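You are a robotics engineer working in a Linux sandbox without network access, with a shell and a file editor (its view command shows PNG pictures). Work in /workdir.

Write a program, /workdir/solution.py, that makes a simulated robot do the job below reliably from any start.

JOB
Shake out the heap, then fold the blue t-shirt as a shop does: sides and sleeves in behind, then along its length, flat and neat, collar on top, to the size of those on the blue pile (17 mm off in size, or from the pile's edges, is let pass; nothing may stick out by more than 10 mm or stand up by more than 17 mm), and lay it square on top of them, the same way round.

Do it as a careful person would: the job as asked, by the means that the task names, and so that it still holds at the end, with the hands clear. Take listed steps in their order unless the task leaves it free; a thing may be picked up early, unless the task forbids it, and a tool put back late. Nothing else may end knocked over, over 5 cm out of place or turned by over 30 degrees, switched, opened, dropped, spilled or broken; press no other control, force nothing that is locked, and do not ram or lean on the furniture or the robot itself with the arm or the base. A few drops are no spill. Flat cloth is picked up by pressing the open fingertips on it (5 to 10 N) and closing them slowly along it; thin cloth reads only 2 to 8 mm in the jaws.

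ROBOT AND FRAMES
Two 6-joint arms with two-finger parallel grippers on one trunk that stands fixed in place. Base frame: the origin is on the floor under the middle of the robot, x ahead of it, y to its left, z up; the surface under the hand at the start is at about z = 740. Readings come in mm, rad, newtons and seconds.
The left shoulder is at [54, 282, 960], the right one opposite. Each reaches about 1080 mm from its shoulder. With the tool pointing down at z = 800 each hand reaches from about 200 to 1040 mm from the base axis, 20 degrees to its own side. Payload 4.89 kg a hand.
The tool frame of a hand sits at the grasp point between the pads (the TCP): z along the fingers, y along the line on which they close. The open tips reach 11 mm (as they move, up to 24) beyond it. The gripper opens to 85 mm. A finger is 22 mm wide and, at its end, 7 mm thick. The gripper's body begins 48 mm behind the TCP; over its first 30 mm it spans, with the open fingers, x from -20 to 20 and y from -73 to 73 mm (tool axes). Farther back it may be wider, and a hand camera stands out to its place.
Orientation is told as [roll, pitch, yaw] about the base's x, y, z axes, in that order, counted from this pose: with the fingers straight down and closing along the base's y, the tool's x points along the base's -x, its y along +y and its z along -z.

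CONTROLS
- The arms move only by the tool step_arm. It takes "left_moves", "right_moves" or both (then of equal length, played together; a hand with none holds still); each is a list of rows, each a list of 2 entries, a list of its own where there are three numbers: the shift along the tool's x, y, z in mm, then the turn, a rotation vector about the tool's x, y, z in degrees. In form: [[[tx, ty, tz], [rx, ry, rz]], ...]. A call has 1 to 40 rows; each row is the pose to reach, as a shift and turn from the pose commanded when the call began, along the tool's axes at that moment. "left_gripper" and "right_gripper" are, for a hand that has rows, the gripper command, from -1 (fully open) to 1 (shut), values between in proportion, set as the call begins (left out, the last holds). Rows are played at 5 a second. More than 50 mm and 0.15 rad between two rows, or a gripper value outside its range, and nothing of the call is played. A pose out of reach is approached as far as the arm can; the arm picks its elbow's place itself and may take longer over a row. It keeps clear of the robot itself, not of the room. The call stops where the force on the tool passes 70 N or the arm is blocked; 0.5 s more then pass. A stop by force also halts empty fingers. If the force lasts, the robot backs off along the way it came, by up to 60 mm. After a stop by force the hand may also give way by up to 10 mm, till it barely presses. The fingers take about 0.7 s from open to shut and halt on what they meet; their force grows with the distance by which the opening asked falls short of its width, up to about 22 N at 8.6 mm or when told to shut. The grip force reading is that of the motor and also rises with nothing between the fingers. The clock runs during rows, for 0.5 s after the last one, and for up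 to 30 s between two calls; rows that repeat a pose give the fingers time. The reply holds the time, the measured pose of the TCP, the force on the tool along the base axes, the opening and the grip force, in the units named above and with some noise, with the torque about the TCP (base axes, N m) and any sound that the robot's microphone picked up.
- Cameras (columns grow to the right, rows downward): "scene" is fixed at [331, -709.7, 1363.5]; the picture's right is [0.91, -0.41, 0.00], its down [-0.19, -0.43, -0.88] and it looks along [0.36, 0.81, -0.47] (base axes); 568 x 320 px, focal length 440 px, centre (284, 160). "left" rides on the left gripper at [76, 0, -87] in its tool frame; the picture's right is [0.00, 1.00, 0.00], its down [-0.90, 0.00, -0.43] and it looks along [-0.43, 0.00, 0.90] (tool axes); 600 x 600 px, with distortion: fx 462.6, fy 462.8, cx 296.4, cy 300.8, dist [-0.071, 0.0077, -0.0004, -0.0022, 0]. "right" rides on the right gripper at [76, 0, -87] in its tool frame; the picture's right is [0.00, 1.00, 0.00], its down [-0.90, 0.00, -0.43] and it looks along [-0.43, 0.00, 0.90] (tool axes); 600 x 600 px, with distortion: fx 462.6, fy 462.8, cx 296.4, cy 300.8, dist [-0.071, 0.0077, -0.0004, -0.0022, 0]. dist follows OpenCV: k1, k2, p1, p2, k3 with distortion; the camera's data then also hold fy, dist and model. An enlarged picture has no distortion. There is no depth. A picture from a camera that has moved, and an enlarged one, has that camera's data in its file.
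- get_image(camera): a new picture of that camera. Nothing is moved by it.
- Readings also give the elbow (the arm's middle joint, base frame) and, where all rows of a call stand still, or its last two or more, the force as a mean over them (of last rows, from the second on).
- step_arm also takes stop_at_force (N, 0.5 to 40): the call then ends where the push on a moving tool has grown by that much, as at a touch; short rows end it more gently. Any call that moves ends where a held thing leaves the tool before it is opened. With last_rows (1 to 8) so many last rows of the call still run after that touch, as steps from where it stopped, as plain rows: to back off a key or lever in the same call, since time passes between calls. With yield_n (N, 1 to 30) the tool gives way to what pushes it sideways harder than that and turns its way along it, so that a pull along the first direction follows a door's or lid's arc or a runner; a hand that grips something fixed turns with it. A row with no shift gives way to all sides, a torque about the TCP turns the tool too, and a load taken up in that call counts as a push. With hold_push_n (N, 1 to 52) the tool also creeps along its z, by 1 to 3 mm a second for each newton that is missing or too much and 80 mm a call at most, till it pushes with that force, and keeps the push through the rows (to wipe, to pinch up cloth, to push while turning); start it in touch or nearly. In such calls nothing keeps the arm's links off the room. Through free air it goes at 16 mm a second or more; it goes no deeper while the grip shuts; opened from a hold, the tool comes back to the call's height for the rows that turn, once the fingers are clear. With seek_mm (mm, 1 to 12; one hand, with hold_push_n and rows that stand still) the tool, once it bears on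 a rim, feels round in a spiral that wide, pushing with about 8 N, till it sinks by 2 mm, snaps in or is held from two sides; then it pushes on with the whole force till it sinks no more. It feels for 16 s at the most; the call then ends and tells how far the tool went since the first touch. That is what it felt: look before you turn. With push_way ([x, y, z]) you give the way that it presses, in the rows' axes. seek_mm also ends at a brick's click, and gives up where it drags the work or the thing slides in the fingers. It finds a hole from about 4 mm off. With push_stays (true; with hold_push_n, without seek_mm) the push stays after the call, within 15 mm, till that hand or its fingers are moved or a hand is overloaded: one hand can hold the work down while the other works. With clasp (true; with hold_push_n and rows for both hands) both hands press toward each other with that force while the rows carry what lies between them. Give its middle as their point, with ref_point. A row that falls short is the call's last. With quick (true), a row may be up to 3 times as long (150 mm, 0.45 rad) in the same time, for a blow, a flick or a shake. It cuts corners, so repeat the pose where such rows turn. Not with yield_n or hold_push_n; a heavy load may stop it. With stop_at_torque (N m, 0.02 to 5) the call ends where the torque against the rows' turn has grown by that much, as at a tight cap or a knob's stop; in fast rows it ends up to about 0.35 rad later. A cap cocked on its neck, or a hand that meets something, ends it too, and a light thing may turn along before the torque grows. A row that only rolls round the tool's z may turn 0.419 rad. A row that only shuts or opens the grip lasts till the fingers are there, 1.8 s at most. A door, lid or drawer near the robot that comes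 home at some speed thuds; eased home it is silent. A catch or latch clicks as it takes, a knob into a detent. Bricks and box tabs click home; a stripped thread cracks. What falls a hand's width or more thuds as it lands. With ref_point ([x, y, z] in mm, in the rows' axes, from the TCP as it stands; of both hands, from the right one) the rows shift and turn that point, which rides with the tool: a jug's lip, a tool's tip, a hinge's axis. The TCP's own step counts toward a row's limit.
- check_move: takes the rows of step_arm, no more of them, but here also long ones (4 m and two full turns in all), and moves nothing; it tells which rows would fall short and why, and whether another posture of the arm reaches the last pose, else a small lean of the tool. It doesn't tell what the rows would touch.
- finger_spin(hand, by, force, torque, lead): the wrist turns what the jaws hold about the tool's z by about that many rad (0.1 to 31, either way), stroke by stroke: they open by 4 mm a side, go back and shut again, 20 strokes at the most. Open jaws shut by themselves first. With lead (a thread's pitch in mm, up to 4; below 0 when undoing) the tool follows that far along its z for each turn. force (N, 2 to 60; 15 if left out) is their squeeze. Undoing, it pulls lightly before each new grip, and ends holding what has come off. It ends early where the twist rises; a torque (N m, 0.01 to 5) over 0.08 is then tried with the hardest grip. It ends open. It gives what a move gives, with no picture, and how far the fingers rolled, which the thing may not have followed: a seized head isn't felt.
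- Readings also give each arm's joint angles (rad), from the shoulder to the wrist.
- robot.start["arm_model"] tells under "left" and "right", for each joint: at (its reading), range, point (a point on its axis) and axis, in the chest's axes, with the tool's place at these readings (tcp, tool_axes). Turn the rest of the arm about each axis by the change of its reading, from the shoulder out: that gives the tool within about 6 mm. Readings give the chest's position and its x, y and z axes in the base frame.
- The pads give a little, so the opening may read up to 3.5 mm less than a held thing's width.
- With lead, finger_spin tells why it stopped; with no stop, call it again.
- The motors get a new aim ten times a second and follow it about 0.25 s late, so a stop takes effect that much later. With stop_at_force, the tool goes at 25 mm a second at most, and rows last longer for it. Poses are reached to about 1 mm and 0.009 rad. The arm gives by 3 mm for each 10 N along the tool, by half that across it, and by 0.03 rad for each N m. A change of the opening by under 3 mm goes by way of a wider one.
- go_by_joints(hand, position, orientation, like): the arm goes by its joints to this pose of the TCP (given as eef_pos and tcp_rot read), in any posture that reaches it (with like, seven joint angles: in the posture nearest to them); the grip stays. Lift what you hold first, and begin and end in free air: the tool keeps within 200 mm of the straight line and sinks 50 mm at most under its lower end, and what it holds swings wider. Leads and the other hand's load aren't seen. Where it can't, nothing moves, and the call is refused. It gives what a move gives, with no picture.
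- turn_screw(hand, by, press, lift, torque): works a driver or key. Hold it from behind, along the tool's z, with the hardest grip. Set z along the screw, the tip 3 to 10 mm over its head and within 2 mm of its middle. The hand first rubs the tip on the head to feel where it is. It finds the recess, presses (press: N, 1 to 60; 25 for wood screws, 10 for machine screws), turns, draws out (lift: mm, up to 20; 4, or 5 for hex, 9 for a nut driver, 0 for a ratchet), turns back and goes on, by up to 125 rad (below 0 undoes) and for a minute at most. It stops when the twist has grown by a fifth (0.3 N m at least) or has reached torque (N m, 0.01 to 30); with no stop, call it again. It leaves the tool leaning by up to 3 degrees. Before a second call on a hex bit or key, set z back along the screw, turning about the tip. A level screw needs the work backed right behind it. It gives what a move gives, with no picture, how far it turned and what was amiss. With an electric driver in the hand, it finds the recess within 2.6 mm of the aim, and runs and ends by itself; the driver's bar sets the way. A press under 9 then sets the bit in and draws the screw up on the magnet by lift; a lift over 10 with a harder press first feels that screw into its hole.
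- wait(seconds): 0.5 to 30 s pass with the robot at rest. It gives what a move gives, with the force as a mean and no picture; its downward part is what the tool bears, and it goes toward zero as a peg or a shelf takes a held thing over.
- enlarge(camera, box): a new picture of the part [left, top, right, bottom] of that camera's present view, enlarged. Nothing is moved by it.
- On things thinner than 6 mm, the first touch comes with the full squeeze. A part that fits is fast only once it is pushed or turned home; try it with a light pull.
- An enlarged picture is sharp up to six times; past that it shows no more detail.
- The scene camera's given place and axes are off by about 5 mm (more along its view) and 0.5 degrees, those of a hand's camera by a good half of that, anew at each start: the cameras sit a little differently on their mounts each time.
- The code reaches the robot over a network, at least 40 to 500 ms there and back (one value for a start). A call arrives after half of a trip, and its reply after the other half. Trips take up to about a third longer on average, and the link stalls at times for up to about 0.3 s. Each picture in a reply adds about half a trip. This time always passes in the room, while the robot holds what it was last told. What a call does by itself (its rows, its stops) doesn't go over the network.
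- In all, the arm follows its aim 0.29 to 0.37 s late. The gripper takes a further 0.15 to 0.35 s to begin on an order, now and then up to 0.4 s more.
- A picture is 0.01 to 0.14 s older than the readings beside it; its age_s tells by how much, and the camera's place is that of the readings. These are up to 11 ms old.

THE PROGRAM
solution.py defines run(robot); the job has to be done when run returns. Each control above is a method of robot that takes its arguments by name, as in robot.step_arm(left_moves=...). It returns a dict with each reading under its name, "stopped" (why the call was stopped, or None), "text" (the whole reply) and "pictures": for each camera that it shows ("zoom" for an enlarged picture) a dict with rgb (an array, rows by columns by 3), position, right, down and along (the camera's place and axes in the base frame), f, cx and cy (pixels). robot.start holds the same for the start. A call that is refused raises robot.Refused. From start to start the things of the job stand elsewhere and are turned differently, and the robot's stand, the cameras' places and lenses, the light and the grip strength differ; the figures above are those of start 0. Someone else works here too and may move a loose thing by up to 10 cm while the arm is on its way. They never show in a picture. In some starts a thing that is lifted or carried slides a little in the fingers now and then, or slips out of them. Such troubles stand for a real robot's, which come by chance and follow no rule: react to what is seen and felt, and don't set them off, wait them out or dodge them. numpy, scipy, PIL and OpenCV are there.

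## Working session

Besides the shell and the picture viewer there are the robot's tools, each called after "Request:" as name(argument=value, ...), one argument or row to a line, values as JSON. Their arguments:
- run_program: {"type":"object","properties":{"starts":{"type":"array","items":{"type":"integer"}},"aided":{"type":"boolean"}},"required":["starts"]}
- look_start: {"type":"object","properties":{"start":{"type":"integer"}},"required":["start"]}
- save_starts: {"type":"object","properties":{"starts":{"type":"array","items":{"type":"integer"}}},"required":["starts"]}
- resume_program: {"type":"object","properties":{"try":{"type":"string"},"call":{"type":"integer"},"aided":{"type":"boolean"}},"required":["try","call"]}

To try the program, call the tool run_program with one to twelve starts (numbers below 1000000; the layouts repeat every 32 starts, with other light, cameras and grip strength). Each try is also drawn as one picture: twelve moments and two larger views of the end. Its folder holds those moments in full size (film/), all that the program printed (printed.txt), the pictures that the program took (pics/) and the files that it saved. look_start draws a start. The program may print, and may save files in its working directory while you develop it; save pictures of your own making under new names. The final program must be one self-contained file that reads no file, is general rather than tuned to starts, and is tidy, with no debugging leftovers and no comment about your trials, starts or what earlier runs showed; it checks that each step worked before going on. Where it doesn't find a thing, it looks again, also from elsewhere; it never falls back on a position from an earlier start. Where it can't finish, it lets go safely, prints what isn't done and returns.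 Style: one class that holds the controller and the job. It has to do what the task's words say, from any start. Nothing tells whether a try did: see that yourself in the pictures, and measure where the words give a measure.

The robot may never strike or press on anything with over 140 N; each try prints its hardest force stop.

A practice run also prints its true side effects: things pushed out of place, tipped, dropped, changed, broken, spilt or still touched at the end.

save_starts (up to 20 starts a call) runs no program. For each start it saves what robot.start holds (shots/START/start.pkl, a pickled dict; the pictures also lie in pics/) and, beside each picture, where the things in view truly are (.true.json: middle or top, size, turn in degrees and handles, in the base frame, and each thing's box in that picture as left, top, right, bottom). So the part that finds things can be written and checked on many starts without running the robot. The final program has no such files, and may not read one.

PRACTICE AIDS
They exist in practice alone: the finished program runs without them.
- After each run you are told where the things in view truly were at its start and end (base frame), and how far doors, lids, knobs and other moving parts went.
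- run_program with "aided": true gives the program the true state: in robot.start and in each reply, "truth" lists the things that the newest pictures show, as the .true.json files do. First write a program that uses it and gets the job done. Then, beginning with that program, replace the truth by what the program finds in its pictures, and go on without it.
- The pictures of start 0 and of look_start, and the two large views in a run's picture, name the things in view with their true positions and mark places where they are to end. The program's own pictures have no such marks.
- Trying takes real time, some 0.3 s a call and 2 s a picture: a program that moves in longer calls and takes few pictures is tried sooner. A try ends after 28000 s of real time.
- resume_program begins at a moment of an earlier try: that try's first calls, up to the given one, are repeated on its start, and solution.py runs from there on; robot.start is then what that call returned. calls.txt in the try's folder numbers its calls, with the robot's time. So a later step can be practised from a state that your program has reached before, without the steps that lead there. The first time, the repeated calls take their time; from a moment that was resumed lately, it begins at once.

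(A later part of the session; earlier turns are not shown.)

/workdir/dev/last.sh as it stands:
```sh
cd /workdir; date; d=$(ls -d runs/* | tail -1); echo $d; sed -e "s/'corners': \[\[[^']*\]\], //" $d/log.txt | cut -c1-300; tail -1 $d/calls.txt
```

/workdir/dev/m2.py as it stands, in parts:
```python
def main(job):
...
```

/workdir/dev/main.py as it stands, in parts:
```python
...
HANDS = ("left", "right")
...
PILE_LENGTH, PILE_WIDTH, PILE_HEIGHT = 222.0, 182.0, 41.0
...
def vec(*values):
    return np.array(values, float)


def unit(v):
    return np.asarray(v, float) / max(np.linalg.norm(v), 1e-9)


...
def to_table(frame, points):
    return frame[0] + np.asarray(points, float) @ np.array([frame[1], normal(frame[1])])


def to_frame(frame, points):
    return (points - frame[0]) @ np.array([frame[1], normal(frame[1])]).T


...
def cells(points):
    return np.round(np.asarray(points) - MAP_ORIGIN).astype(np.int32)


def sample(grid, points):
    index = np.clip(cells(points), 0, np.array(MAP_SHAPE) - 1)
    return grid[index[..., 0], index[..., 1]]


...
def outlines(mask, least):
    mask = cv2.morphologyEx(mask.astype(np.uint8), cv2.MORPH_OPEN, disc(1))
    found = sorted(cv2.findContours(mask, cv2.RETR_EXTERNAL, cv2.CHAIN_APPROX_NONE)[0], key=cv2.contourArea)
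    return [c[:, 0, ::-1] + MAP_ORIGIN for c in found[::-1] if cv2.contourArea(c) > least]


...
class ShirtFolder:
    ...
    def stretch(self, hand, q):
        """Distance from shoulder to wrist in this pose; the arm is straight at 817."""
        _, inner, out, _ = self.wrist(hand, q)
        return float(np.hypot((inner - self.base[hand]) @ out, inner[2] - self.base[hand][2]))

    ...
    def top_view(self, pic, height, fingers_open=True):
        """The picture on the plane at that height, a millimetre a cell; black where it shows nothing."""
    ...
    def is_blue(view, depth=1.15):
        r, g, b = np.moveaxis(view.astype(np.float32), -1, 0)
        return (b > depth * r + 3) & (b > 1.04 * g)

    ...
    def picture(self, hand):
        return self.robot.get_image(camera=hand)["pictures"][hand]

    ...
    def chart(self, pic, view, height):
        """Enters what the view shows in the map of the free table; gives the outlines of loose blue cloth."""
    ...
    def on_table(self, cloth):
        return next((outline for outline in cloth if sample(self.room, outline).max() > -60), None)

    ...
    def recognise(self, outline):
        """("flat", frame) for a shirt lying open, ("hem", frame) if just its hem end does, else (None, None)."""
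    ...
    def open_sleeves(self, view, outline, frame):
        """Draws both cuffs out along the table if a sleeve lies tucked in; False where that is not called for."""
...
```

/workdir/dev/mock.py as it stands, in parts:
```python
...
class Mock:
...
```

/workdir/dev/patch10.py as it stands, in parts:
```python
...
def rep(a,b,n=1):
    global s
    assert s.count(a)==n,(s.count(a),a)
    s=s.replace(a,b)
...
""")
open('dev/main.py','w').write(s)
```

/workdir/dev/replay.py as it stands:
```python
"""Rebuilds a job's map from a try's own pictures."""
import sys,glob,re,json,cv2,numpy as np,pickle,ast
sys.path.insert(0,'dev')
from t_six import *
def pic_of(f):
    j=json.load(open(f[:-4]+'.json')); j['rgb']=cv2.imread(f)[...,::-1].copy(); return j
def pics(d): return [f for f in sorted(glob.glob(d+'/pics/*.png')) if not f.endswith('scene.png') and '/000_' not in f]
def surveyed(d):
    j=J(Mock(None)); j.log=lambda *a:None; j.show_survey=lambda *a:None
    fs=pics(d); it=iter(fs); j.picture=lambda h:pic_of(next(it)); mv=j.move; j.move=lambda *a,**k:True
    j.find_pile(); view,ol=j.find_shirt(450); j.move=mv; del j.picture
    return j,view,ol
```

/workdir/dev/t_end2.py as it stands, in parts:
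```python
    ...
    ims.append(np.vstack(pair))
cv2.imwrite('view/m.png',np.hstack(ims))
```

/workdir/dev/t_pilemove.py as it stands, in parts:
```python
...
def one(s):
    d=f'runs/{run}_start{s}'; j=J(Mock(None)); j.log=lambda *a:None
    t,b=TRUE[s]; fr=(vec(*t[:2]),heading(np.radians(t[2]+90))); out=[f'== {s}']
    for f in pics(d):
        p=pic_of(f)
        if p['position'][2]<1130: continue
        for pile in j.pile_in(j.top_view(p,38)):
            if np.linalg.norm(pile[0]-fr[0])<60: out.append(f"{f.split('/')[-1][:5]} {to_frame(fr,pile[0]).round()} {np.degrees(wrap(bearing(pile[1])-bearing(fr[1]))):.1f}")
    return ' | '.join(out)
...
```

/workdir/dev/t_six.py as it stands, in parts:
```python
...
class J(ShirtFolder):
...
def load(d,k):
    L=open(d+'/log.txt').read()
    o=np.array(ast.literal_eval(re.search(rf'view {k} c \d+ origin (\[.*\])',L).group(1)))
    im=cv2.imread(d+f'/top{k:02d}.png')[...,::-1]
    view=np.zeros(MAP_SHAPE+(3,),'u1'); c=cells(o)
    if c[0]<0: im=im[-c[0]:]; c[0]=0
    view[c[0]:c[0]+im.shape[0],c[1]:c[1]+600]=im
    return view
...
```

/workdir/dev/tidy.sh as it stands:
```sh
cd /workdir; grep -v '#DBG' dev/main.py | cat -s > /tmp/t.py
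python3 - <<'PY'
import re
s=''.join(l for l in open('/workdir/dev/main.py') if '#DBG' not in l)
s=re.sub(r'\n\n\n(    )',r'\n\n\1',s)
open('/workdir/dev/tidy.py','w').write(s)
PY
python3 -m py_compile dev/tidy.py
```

```bash
cd /workdir; grep -H "RESULT edges" runs/029_start*/log.txt runs/030_start*/log.txt | cut -c1-200; grep -H "RESULT" runs/030_start16/log.txt | cut -c1-200
```

```text
runs/030_start16/log.txt:    RESULT edges [8.96 3.2 ] [ 1.1 -8.9] bulge 4.14 proud 8.96 width 176.31
runs/030_start17/log.txt:    RESULT edges [12.44 17.03] [ 6.25 -1.19] bulge 5.83 proud 22.86 width 197.85
runs/030_start17/log.txt:    RESULT edges [ 5.81 10.88] [12.49 16.53] bulge 9.12 proud 20.09 width 209.41
runs/030_start17/log.txt:    RESULT edges [14.55  6.87] [1.54 4.12] bulge 5.04 proud 14.55 width 192.99
runs/030_start18/log.txt:    RESULT edges [10.12  4.86] [ 7.9  -0.33] bulge 14.52 proud 19.38 width 186.53
runs/030_start18/log.txt:    RESULT edges [1.88 7.86] [ 8.09 -3.89] bulge 4.93 proud 10.86 width 185.98
runs/030_start20/log.txt:    RESULT edges [3.78 4.84] [1.68 0.43] bulge 2.0 proud 6.4 width 187.27
runs/030_start21/log.txt:    RESULT edges [3.72 5.54] [ 4.79 -0.72] bulge 3.64 proud 9.18 width 186.81
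runs/030_start22/log.txt:    RESULT edges [21.22  2.52] [-3.41  3.09] bulge 3.77 proud 21.22 width 187.61
runs/030_start22/log.txt:    RESULT edges [1.59 8.06] [2.43 5.47] bulge 5.4 proud 12.69 width 195.53
runs/030_start24/log.txt:    RESULT edges [3.3  9.75] [ 5.52 -5.78] bulge 5.71 proud 13.32 width 185.97
runs/030_start25/log.txt:    RESULT edges [-6.52 -0.98] [ 6.25 -0.66] bulge 3.2 proud 8.77 width 180.36
runs/030_start27/log.txt:    RESULT edges [6.41 2.  ] [ 3.22 -5.51] bulge 2.75 proud 6.41 width 178.49
runs/030_start16/log.txt:    RESULT left [89, 90, 93, 97, 99, 98, 95] right [-86, -86, -83, -83, -83, -82, -81] near [-111, -114, -114, -114, -111] far [108, 121, 110, 107, 113]
runs/030_start16/log.txt:    RESULT print [15.67  6.02] 1.26
runs/030_start16/log.txt:    RESULT edges [8.96 3.2 ] [ 1.1 -8.9] bulge 4.14 proud 8.96 width 176.31
runs/030_start16/log.txt:    RESULT misfit [7.87 3.2 ] 1.25 excess -5.86 collar 2.76
```

```bash
cd /workdir; cat > dev/t_story.py <<'EOF'
import sys; sys.path.insert(0,'dev')
from replay import *
run=sys.argv[1]; size=int(sys.argv[2]); n=int(sys.argv[3]); ims=[]
for s in sys.argv[4:]:
    d=f'runs/{run}_start{s}'; j=J(Mock(None)); calls=[l.split() for l in open(d+'/calls.txt')]
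    tg=[c[1] for c in calls if c[-1]=='get_image']
    for k,f in enumerate(pics(d)):
        p=pic_of(f)
        if p['position'][2]<1130 or p['along'][2]>-0.8 or k<3: continue
        v=j.top_view(p,4); os_=outlines(j.is_blue(v),6000)
        if not os_: continue
        c=np.vstack(os_).mean(0) if len(os_)==1 else max(os_,key=lambda o:o.mean(0)[0]).mean(0)
        i,k2=cells(c); v=np.pad(v,((300,300),(300,300),(0,0)))[i:i+600,k2:k2+600][::-1,::-1,::-1]
        im=cv2.resize(v,(size,size),interpolation=cv2.INTER_AREA); cv2.putText(im,f"{s}:{f.split('/')[-1][:3]} {tg[k] if k<len(tg) else ''}",(3,12),0,0.42,(0,255,255),1); ims.append(im)
while len(ims)%n: ims.append(ims[0]*0)
cv2.imwrite('view/m.png',np.vstack([np.hstack(ims[i:i+n]) for i in range(0,len(ims),n)]))
EOF
python3 dev/t_story.py 031 200 8 29 51; cp view/m.png view/e1.png; python3 dev/t_story.py 031 200 8 56 197; cp view/m.png view/e2.png
```

```text
(no output)
```

View /workdir/view/e1.png

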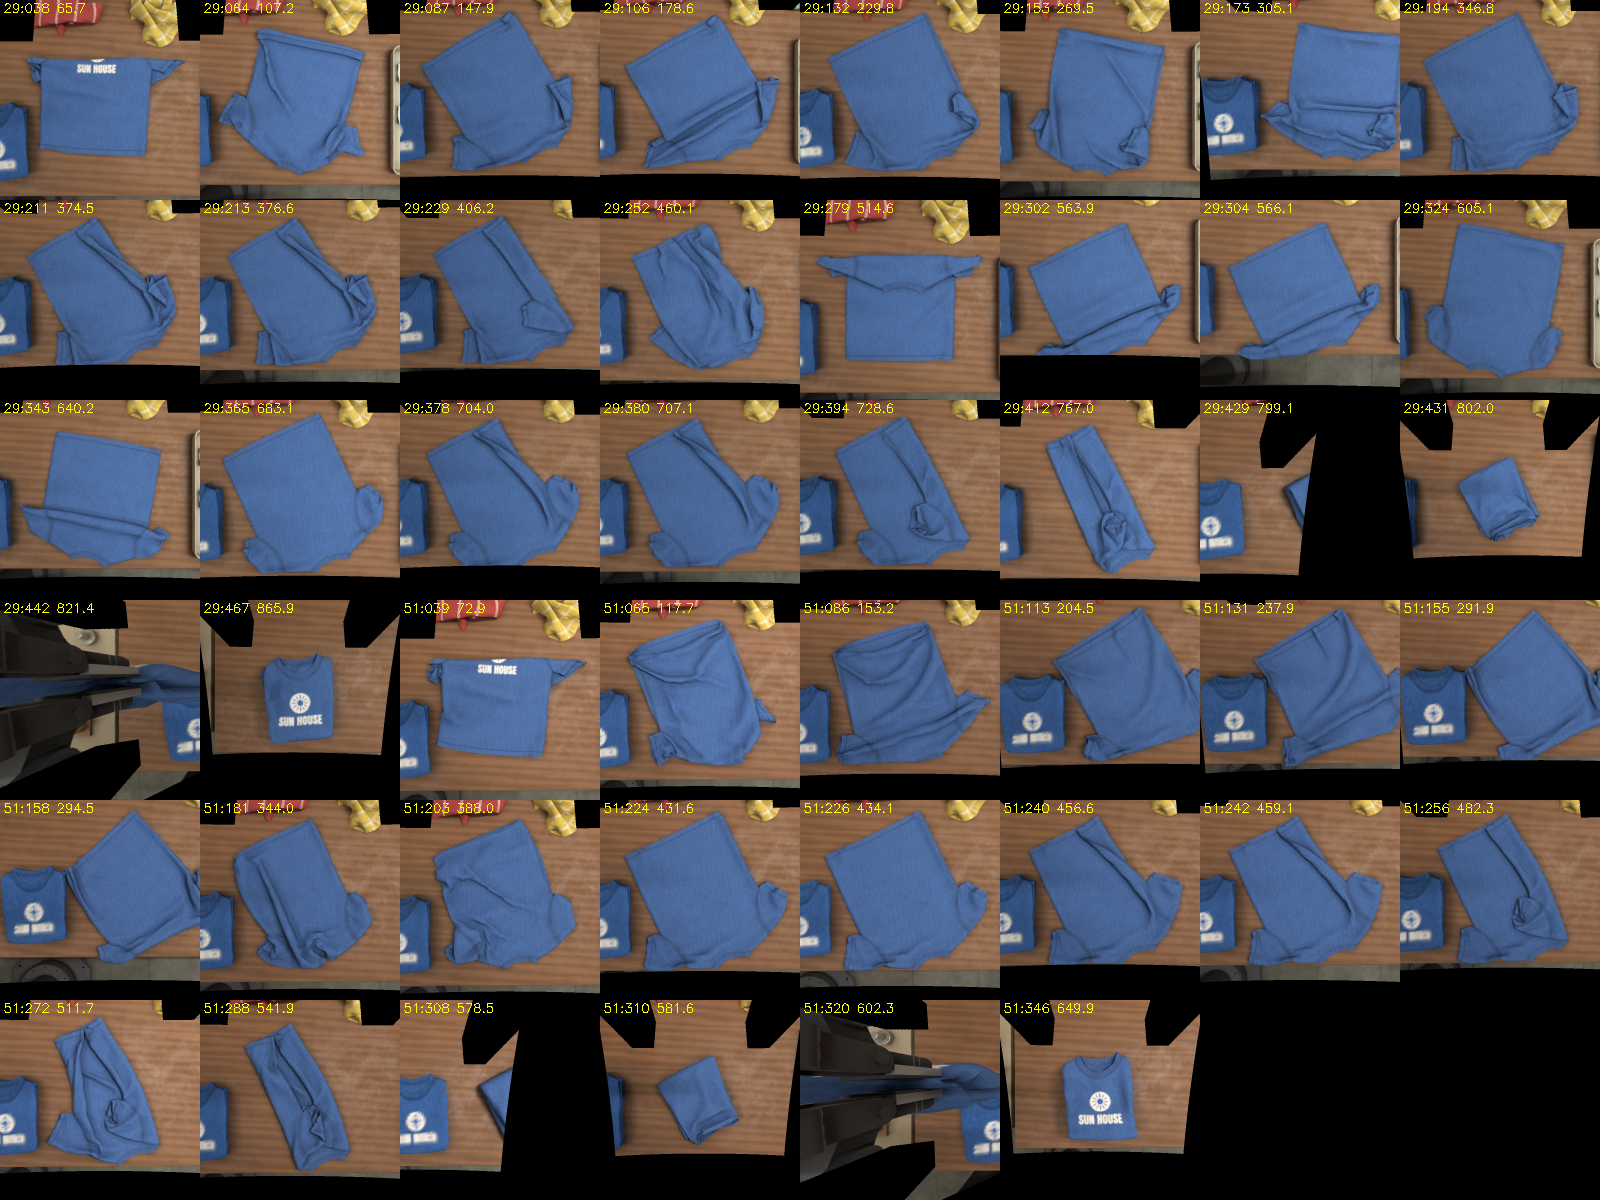

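View /workdir/view/e2.png

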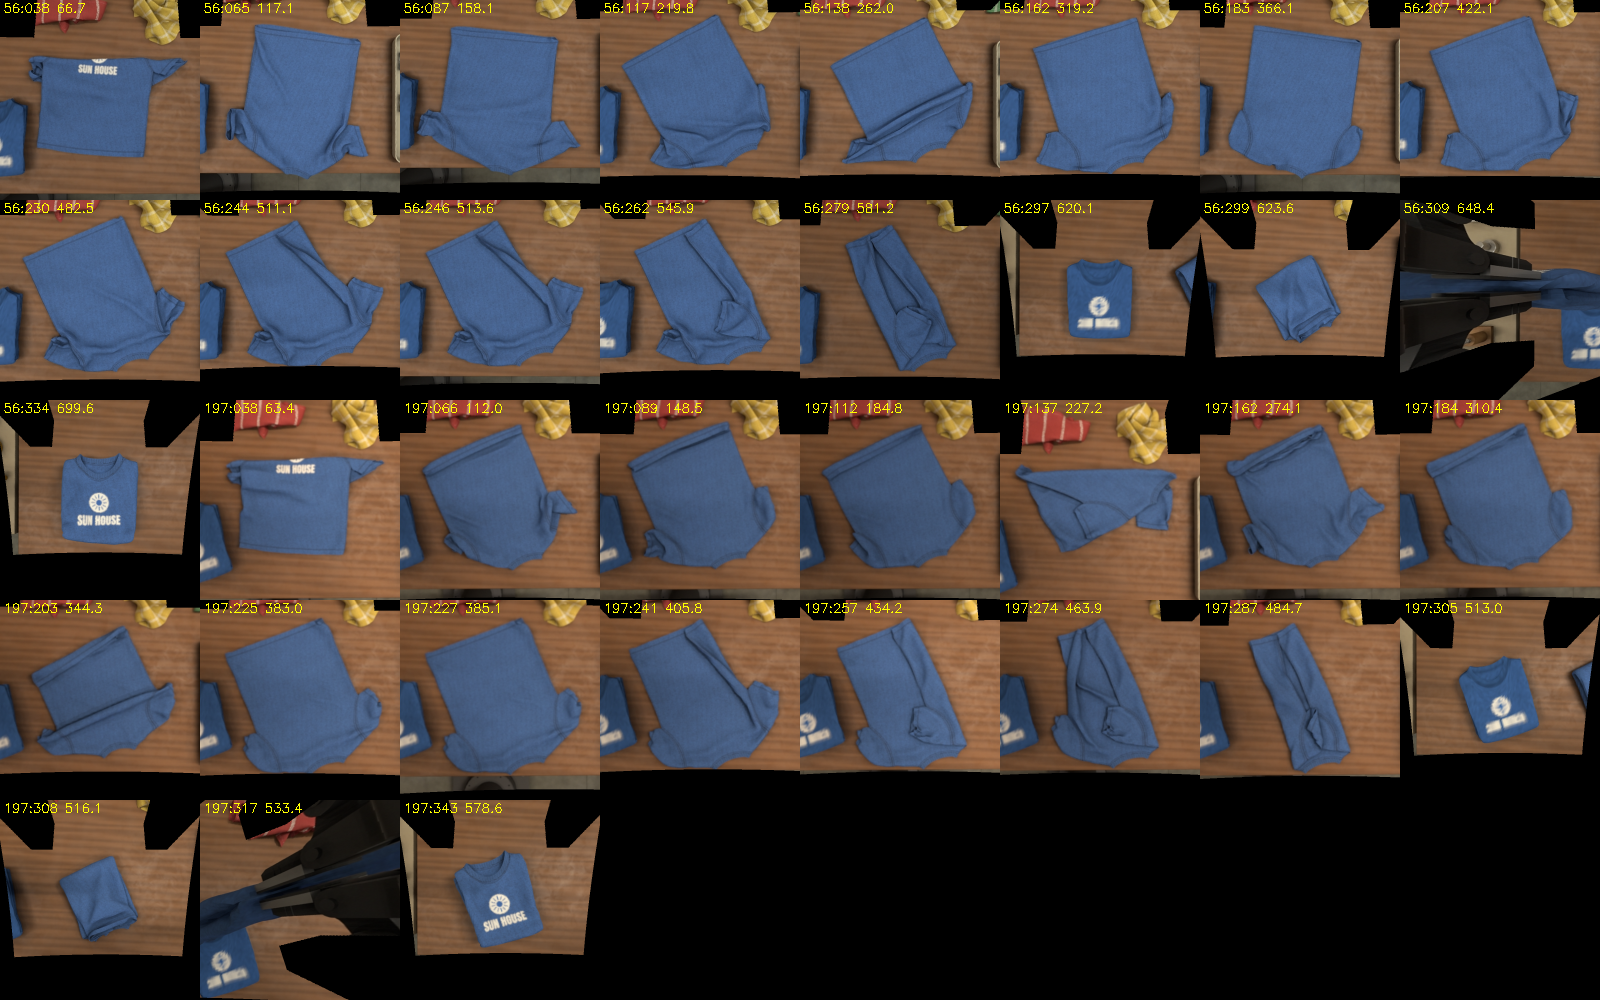

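```bash
cd /workdir; python3 - <<'EOF'
p=open('dev/patch10.py').read()
add='''rep("PATIENCE_S = 1100.0","PATIENCE_S = 900.0")
rep("PACKET_LENGTH = 217.0","PACKET_LENGTH = 211.0")
rep("np.array([86.0, 98.0]), np.array([166.0, 186.0]), np.array([165.0, 182.0])","np.array([85.0, 96.5]), np.array([164.0, 183.0]), np.array([163.0, 179.0])")
rep("LEEWAYS = (0, 1, 3, 6, 12)","LEEWAYS = (0, 1, 2, 3, 4, 5)")
rep("max(bulge - 10, proud - 16,","max(bulge - 10, proud - 13,")
rep("if np.abs(shift).max() < 15 and abs(turn)","if np.abs(shift).max() < 12 + self.leeway / 2 and abs(turn)")
rep("""            off_pile = (np.abs(to_frame(self.pile, fingers)) - vec(PILE_LENGTH, PILE_WIDTH) / 2).max(1).min()
            room = min(sample(self.room, fingers).min(), off_pile - 25) if height < PILE_HEIGHT else np.inf
""","""            room = np.minimum(sample(self.room, fingers), self.off_pile(fingers) - 25).min() if height < PILE_HEIGHT else np.inf
""")
rep("""    def grasp_pose(self, hand,""","""    def off_pile(self, points):
        return (np.abs(to_frame(self.pile, points)) - vec(PILE_LENGTH, PILE_WIDTH) / 2).max(1)

    def grasp_pose(self, hand,""")
rep("""            ends = [to_table(frame, (u + np.clip(312 - u, -25, 35), side * max(v - 8, 236 * (v > 172))))
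                    for side, (u, v) in cuffs.items()]
            across = unit(ends[0] - ends[1])
""","""            ends = to_table(frame, [(u + np.clip(312 - u, -25, 35), side * max(v - 8, 236 * (v > 172)))
                                    for side, (u, v) in cuffs.items()])
            across, crowded = unit(ends[0] - ends[1]), np.clip(22 - self.off_pile(ends), 0, 35)
            ends += across * (crowded[1] - crowded[0])
""")
'''
p=p.replace("open('dev/main.py','w')",add+"open('dev/main.py','w')"); open('dev/patch10.py','w').write(p)
EOF
python3 dev/patch10.py && bash dev/tidy.sh && awk 'length>130{print FILENAME": "FNR": "length}' dev/tidy.py; diff dev/tidy_031.py dev/tidy.py; grep -n "main.py\|solution.py\|tidy" dev/t_six.py dev/mock.py dev/t_reach.py | head
cat > dev/t_nudge.py <<'EOF'
import sys; sys.path.insert(0,'dev')
from replay import *
for s,k in((59,64),(56,65),(55,59),(51,65),(29,153),(31,68),(30,None),(28,None),(49,None),(58,None),(201,None)):
    d=f'runs/031_start{s}'; j,_,_=surveyed(d)
    big=[f for f in pics(d) if json.load(open(f[:-4]+'.json'))['position'][2]>1250]
    f=[f for f in pics(d) if int(f.split('/')[-1][:3])==k][0] if k else [f for f in big if 55<int(f.split('/')[-1][:3])][0]
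    p=pic_of(f); view=j.top_view(p,4); o=j.on_table(j.chart(p,view,4)); st,fr=j.recognise(o)
    if not fr: print(s,'no frame'); continue
    j.pinch=lambda t,*a,**k:(j.aim.update(t),True)[1]; j.release=lambda *a:None; seen=[]
    j.carry=lambda st,**k:(seen.append(st[-1]),True)[1]
    off=j.off_pile; res=[]
    j.off_pile=lambda pts:(res.append(off(pts)),res[-1])[1]
    r=j.open_sleeves(view,o,fr)
    if seen: e=np.array([seen[1][h][:2] for h in HANDS]); print(s,st,r,'before',res[-1].round(),'after',off(e).round(),'room',sample(j.room,e).round(),[round(j.stretch(h,seen[1][h])) for h in HANDS])
    else: print(s,st,r)
EOF
python3 dev/t_nudge.py 2>&1 | grep -v "^  "
```

```text
31c31
< PACKET_LENGTH = 217.0
---
> PACKET_LENGTH = 211.0
34,36c34,36
< FIRST_FOLD, FOLDS_APART, STRIP_WIDTH = np.array([86.0, 98.0]), np.array([166.0, 186.0]), np.array([165.0, 182.0])
< LEEWAYS = (0, 1, 3, 6, 12)
< PATIENCE_S = 1100.0
---
> FIRST_FOLD, FOLDS_APART, STRIP_WIDTH = np.array([85.0, 96.5]), np.array([164.0, 183.0]), np.array([163.0, 179.0])
> LEEWAYS = (0, 1, 2, 3, 4, 5)
> PATIENCE_S = 900.0
256a257,259
>     def off_pile(self, points):
>         return (np.abs(to_frame(self.pile, points)) - vec(PILE_LENGTH, PILE_WIDTH) / 2).max(1)
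> 
264,265c267
<             off_pile = (np.abs(to_frame(self.pile, fingers)) - vec(PILE_LENGTH, PILE_WIDTH) / 2).max(1).min()
<             room = min(sample(self.room, fingers).min(), off_pile - 25) if height < PILE_HEIGHT else np.inf
---
>             room = np.minimum(sample(self.room, fingers), self.off_pile(fingers) - 25).min() if height < PILE_HEIGHT else np.inf
917,919c919,922
<             ends = [to_table(frame, (u + np.clip(312 - u, -25, 35), side * max(v - 8, 236 * (v > 172))))
<                     for side, (u, v) in cuffs.items()]
<             across = unit(ends[0] - ends[1])
---
>             ends = to_table(frame, [(u + np.clip(312 - u, -25, 35), side * max(v - 8, 236 * (v > 172)))
>                                     for side, (u, v) in cuffs.items()])
>             across, crowded = unit(ends[0] - ends[1]), np.clip(22 - self.off_pile(ends), 0, 35)
>             ends += across * (crowded[1] - crowded[0])
1161c1164
<         return np.maximum(over, 0) - np.maximum(under, 0), max(bulge - 10, proud - 16, np.abs(over + under - 4).max() - 14)
---
>         return np.maximum(over, 0) - np.maximum(under, 0), max(bulge - 10, proud - 13, np.abs(over + under - 4).max() - 14)
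1196c1199
<             if np.abs(shift).max() < 15 and abs(turn) < 0.09 + self.leeway / 100:
---
>             if np.abs(shift).max() < 12 + self.leeway / 2 and abs(turn) < 0.09 + self.leeway / 100:
dev/t_six.py:2:src=open('dev/main.py').read(); exec(src)
59 flat True before [-10. 456.] after [ 22. 488.] room [18. 49.] [650, 421]
56 hem True before [  6. 469.] after [ 22. 484.] room [18. 35.] [659, 295]
55 hem True before [  9. 477.] after [ 22. 490.] room [  5. 133.] [639, 425]
51 no frame
29 hem True before [ -0. 382.] after [ 21. 404.] room [18. 86.] [637, 234]
31 hem True before [  7. 463.] after [ 21. 478.] room [ 8. 72.] [656, 391]
30 flat True before [  0. 472.] after [ 22. 494.] room [17. 36.] [667, 455]
28 flat True before [ 33. 500.] after [ 33. 500.] room [15. 85.] [600, 334]
49 flat True before [ 18. 490.] after [ 22. 494.] room [12. 55.] [654, 444]
58 flat True before [ 25. 463.] after [ 25. 463.] room [14. 54.] [670, 424]
201 flat True before [  0. 473.] after [ 22. 494.] room [18. 46.] [256, 298]
```

```bash
cd /workdir; python3 dev/t_reach.py 19 23 2>&1 | tail -2; python3 dev/t_eight.py 2>&1 | tail -2; cp dev/tidy.py solution.py; cp dev/tidy.py dev/tidy_032.py
```

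```text
t19 0 0 [ 732. -428.] -156 tips:ok hem:ok(L1.17 S792 Y2.9) sleeves:ok shoulders:ok rehem:ok(L1.17 S802 Y2.9) side1:ok side2:ok length:ok transfer:ok
t23 0 0 [ 780. -356.] -160 tips:ok hem:ok sleeves:ok shoulders:ok rehem:ok side1:ok side2:ok length:ok transfer:ok
    clings right 0 0
 transfer True
```

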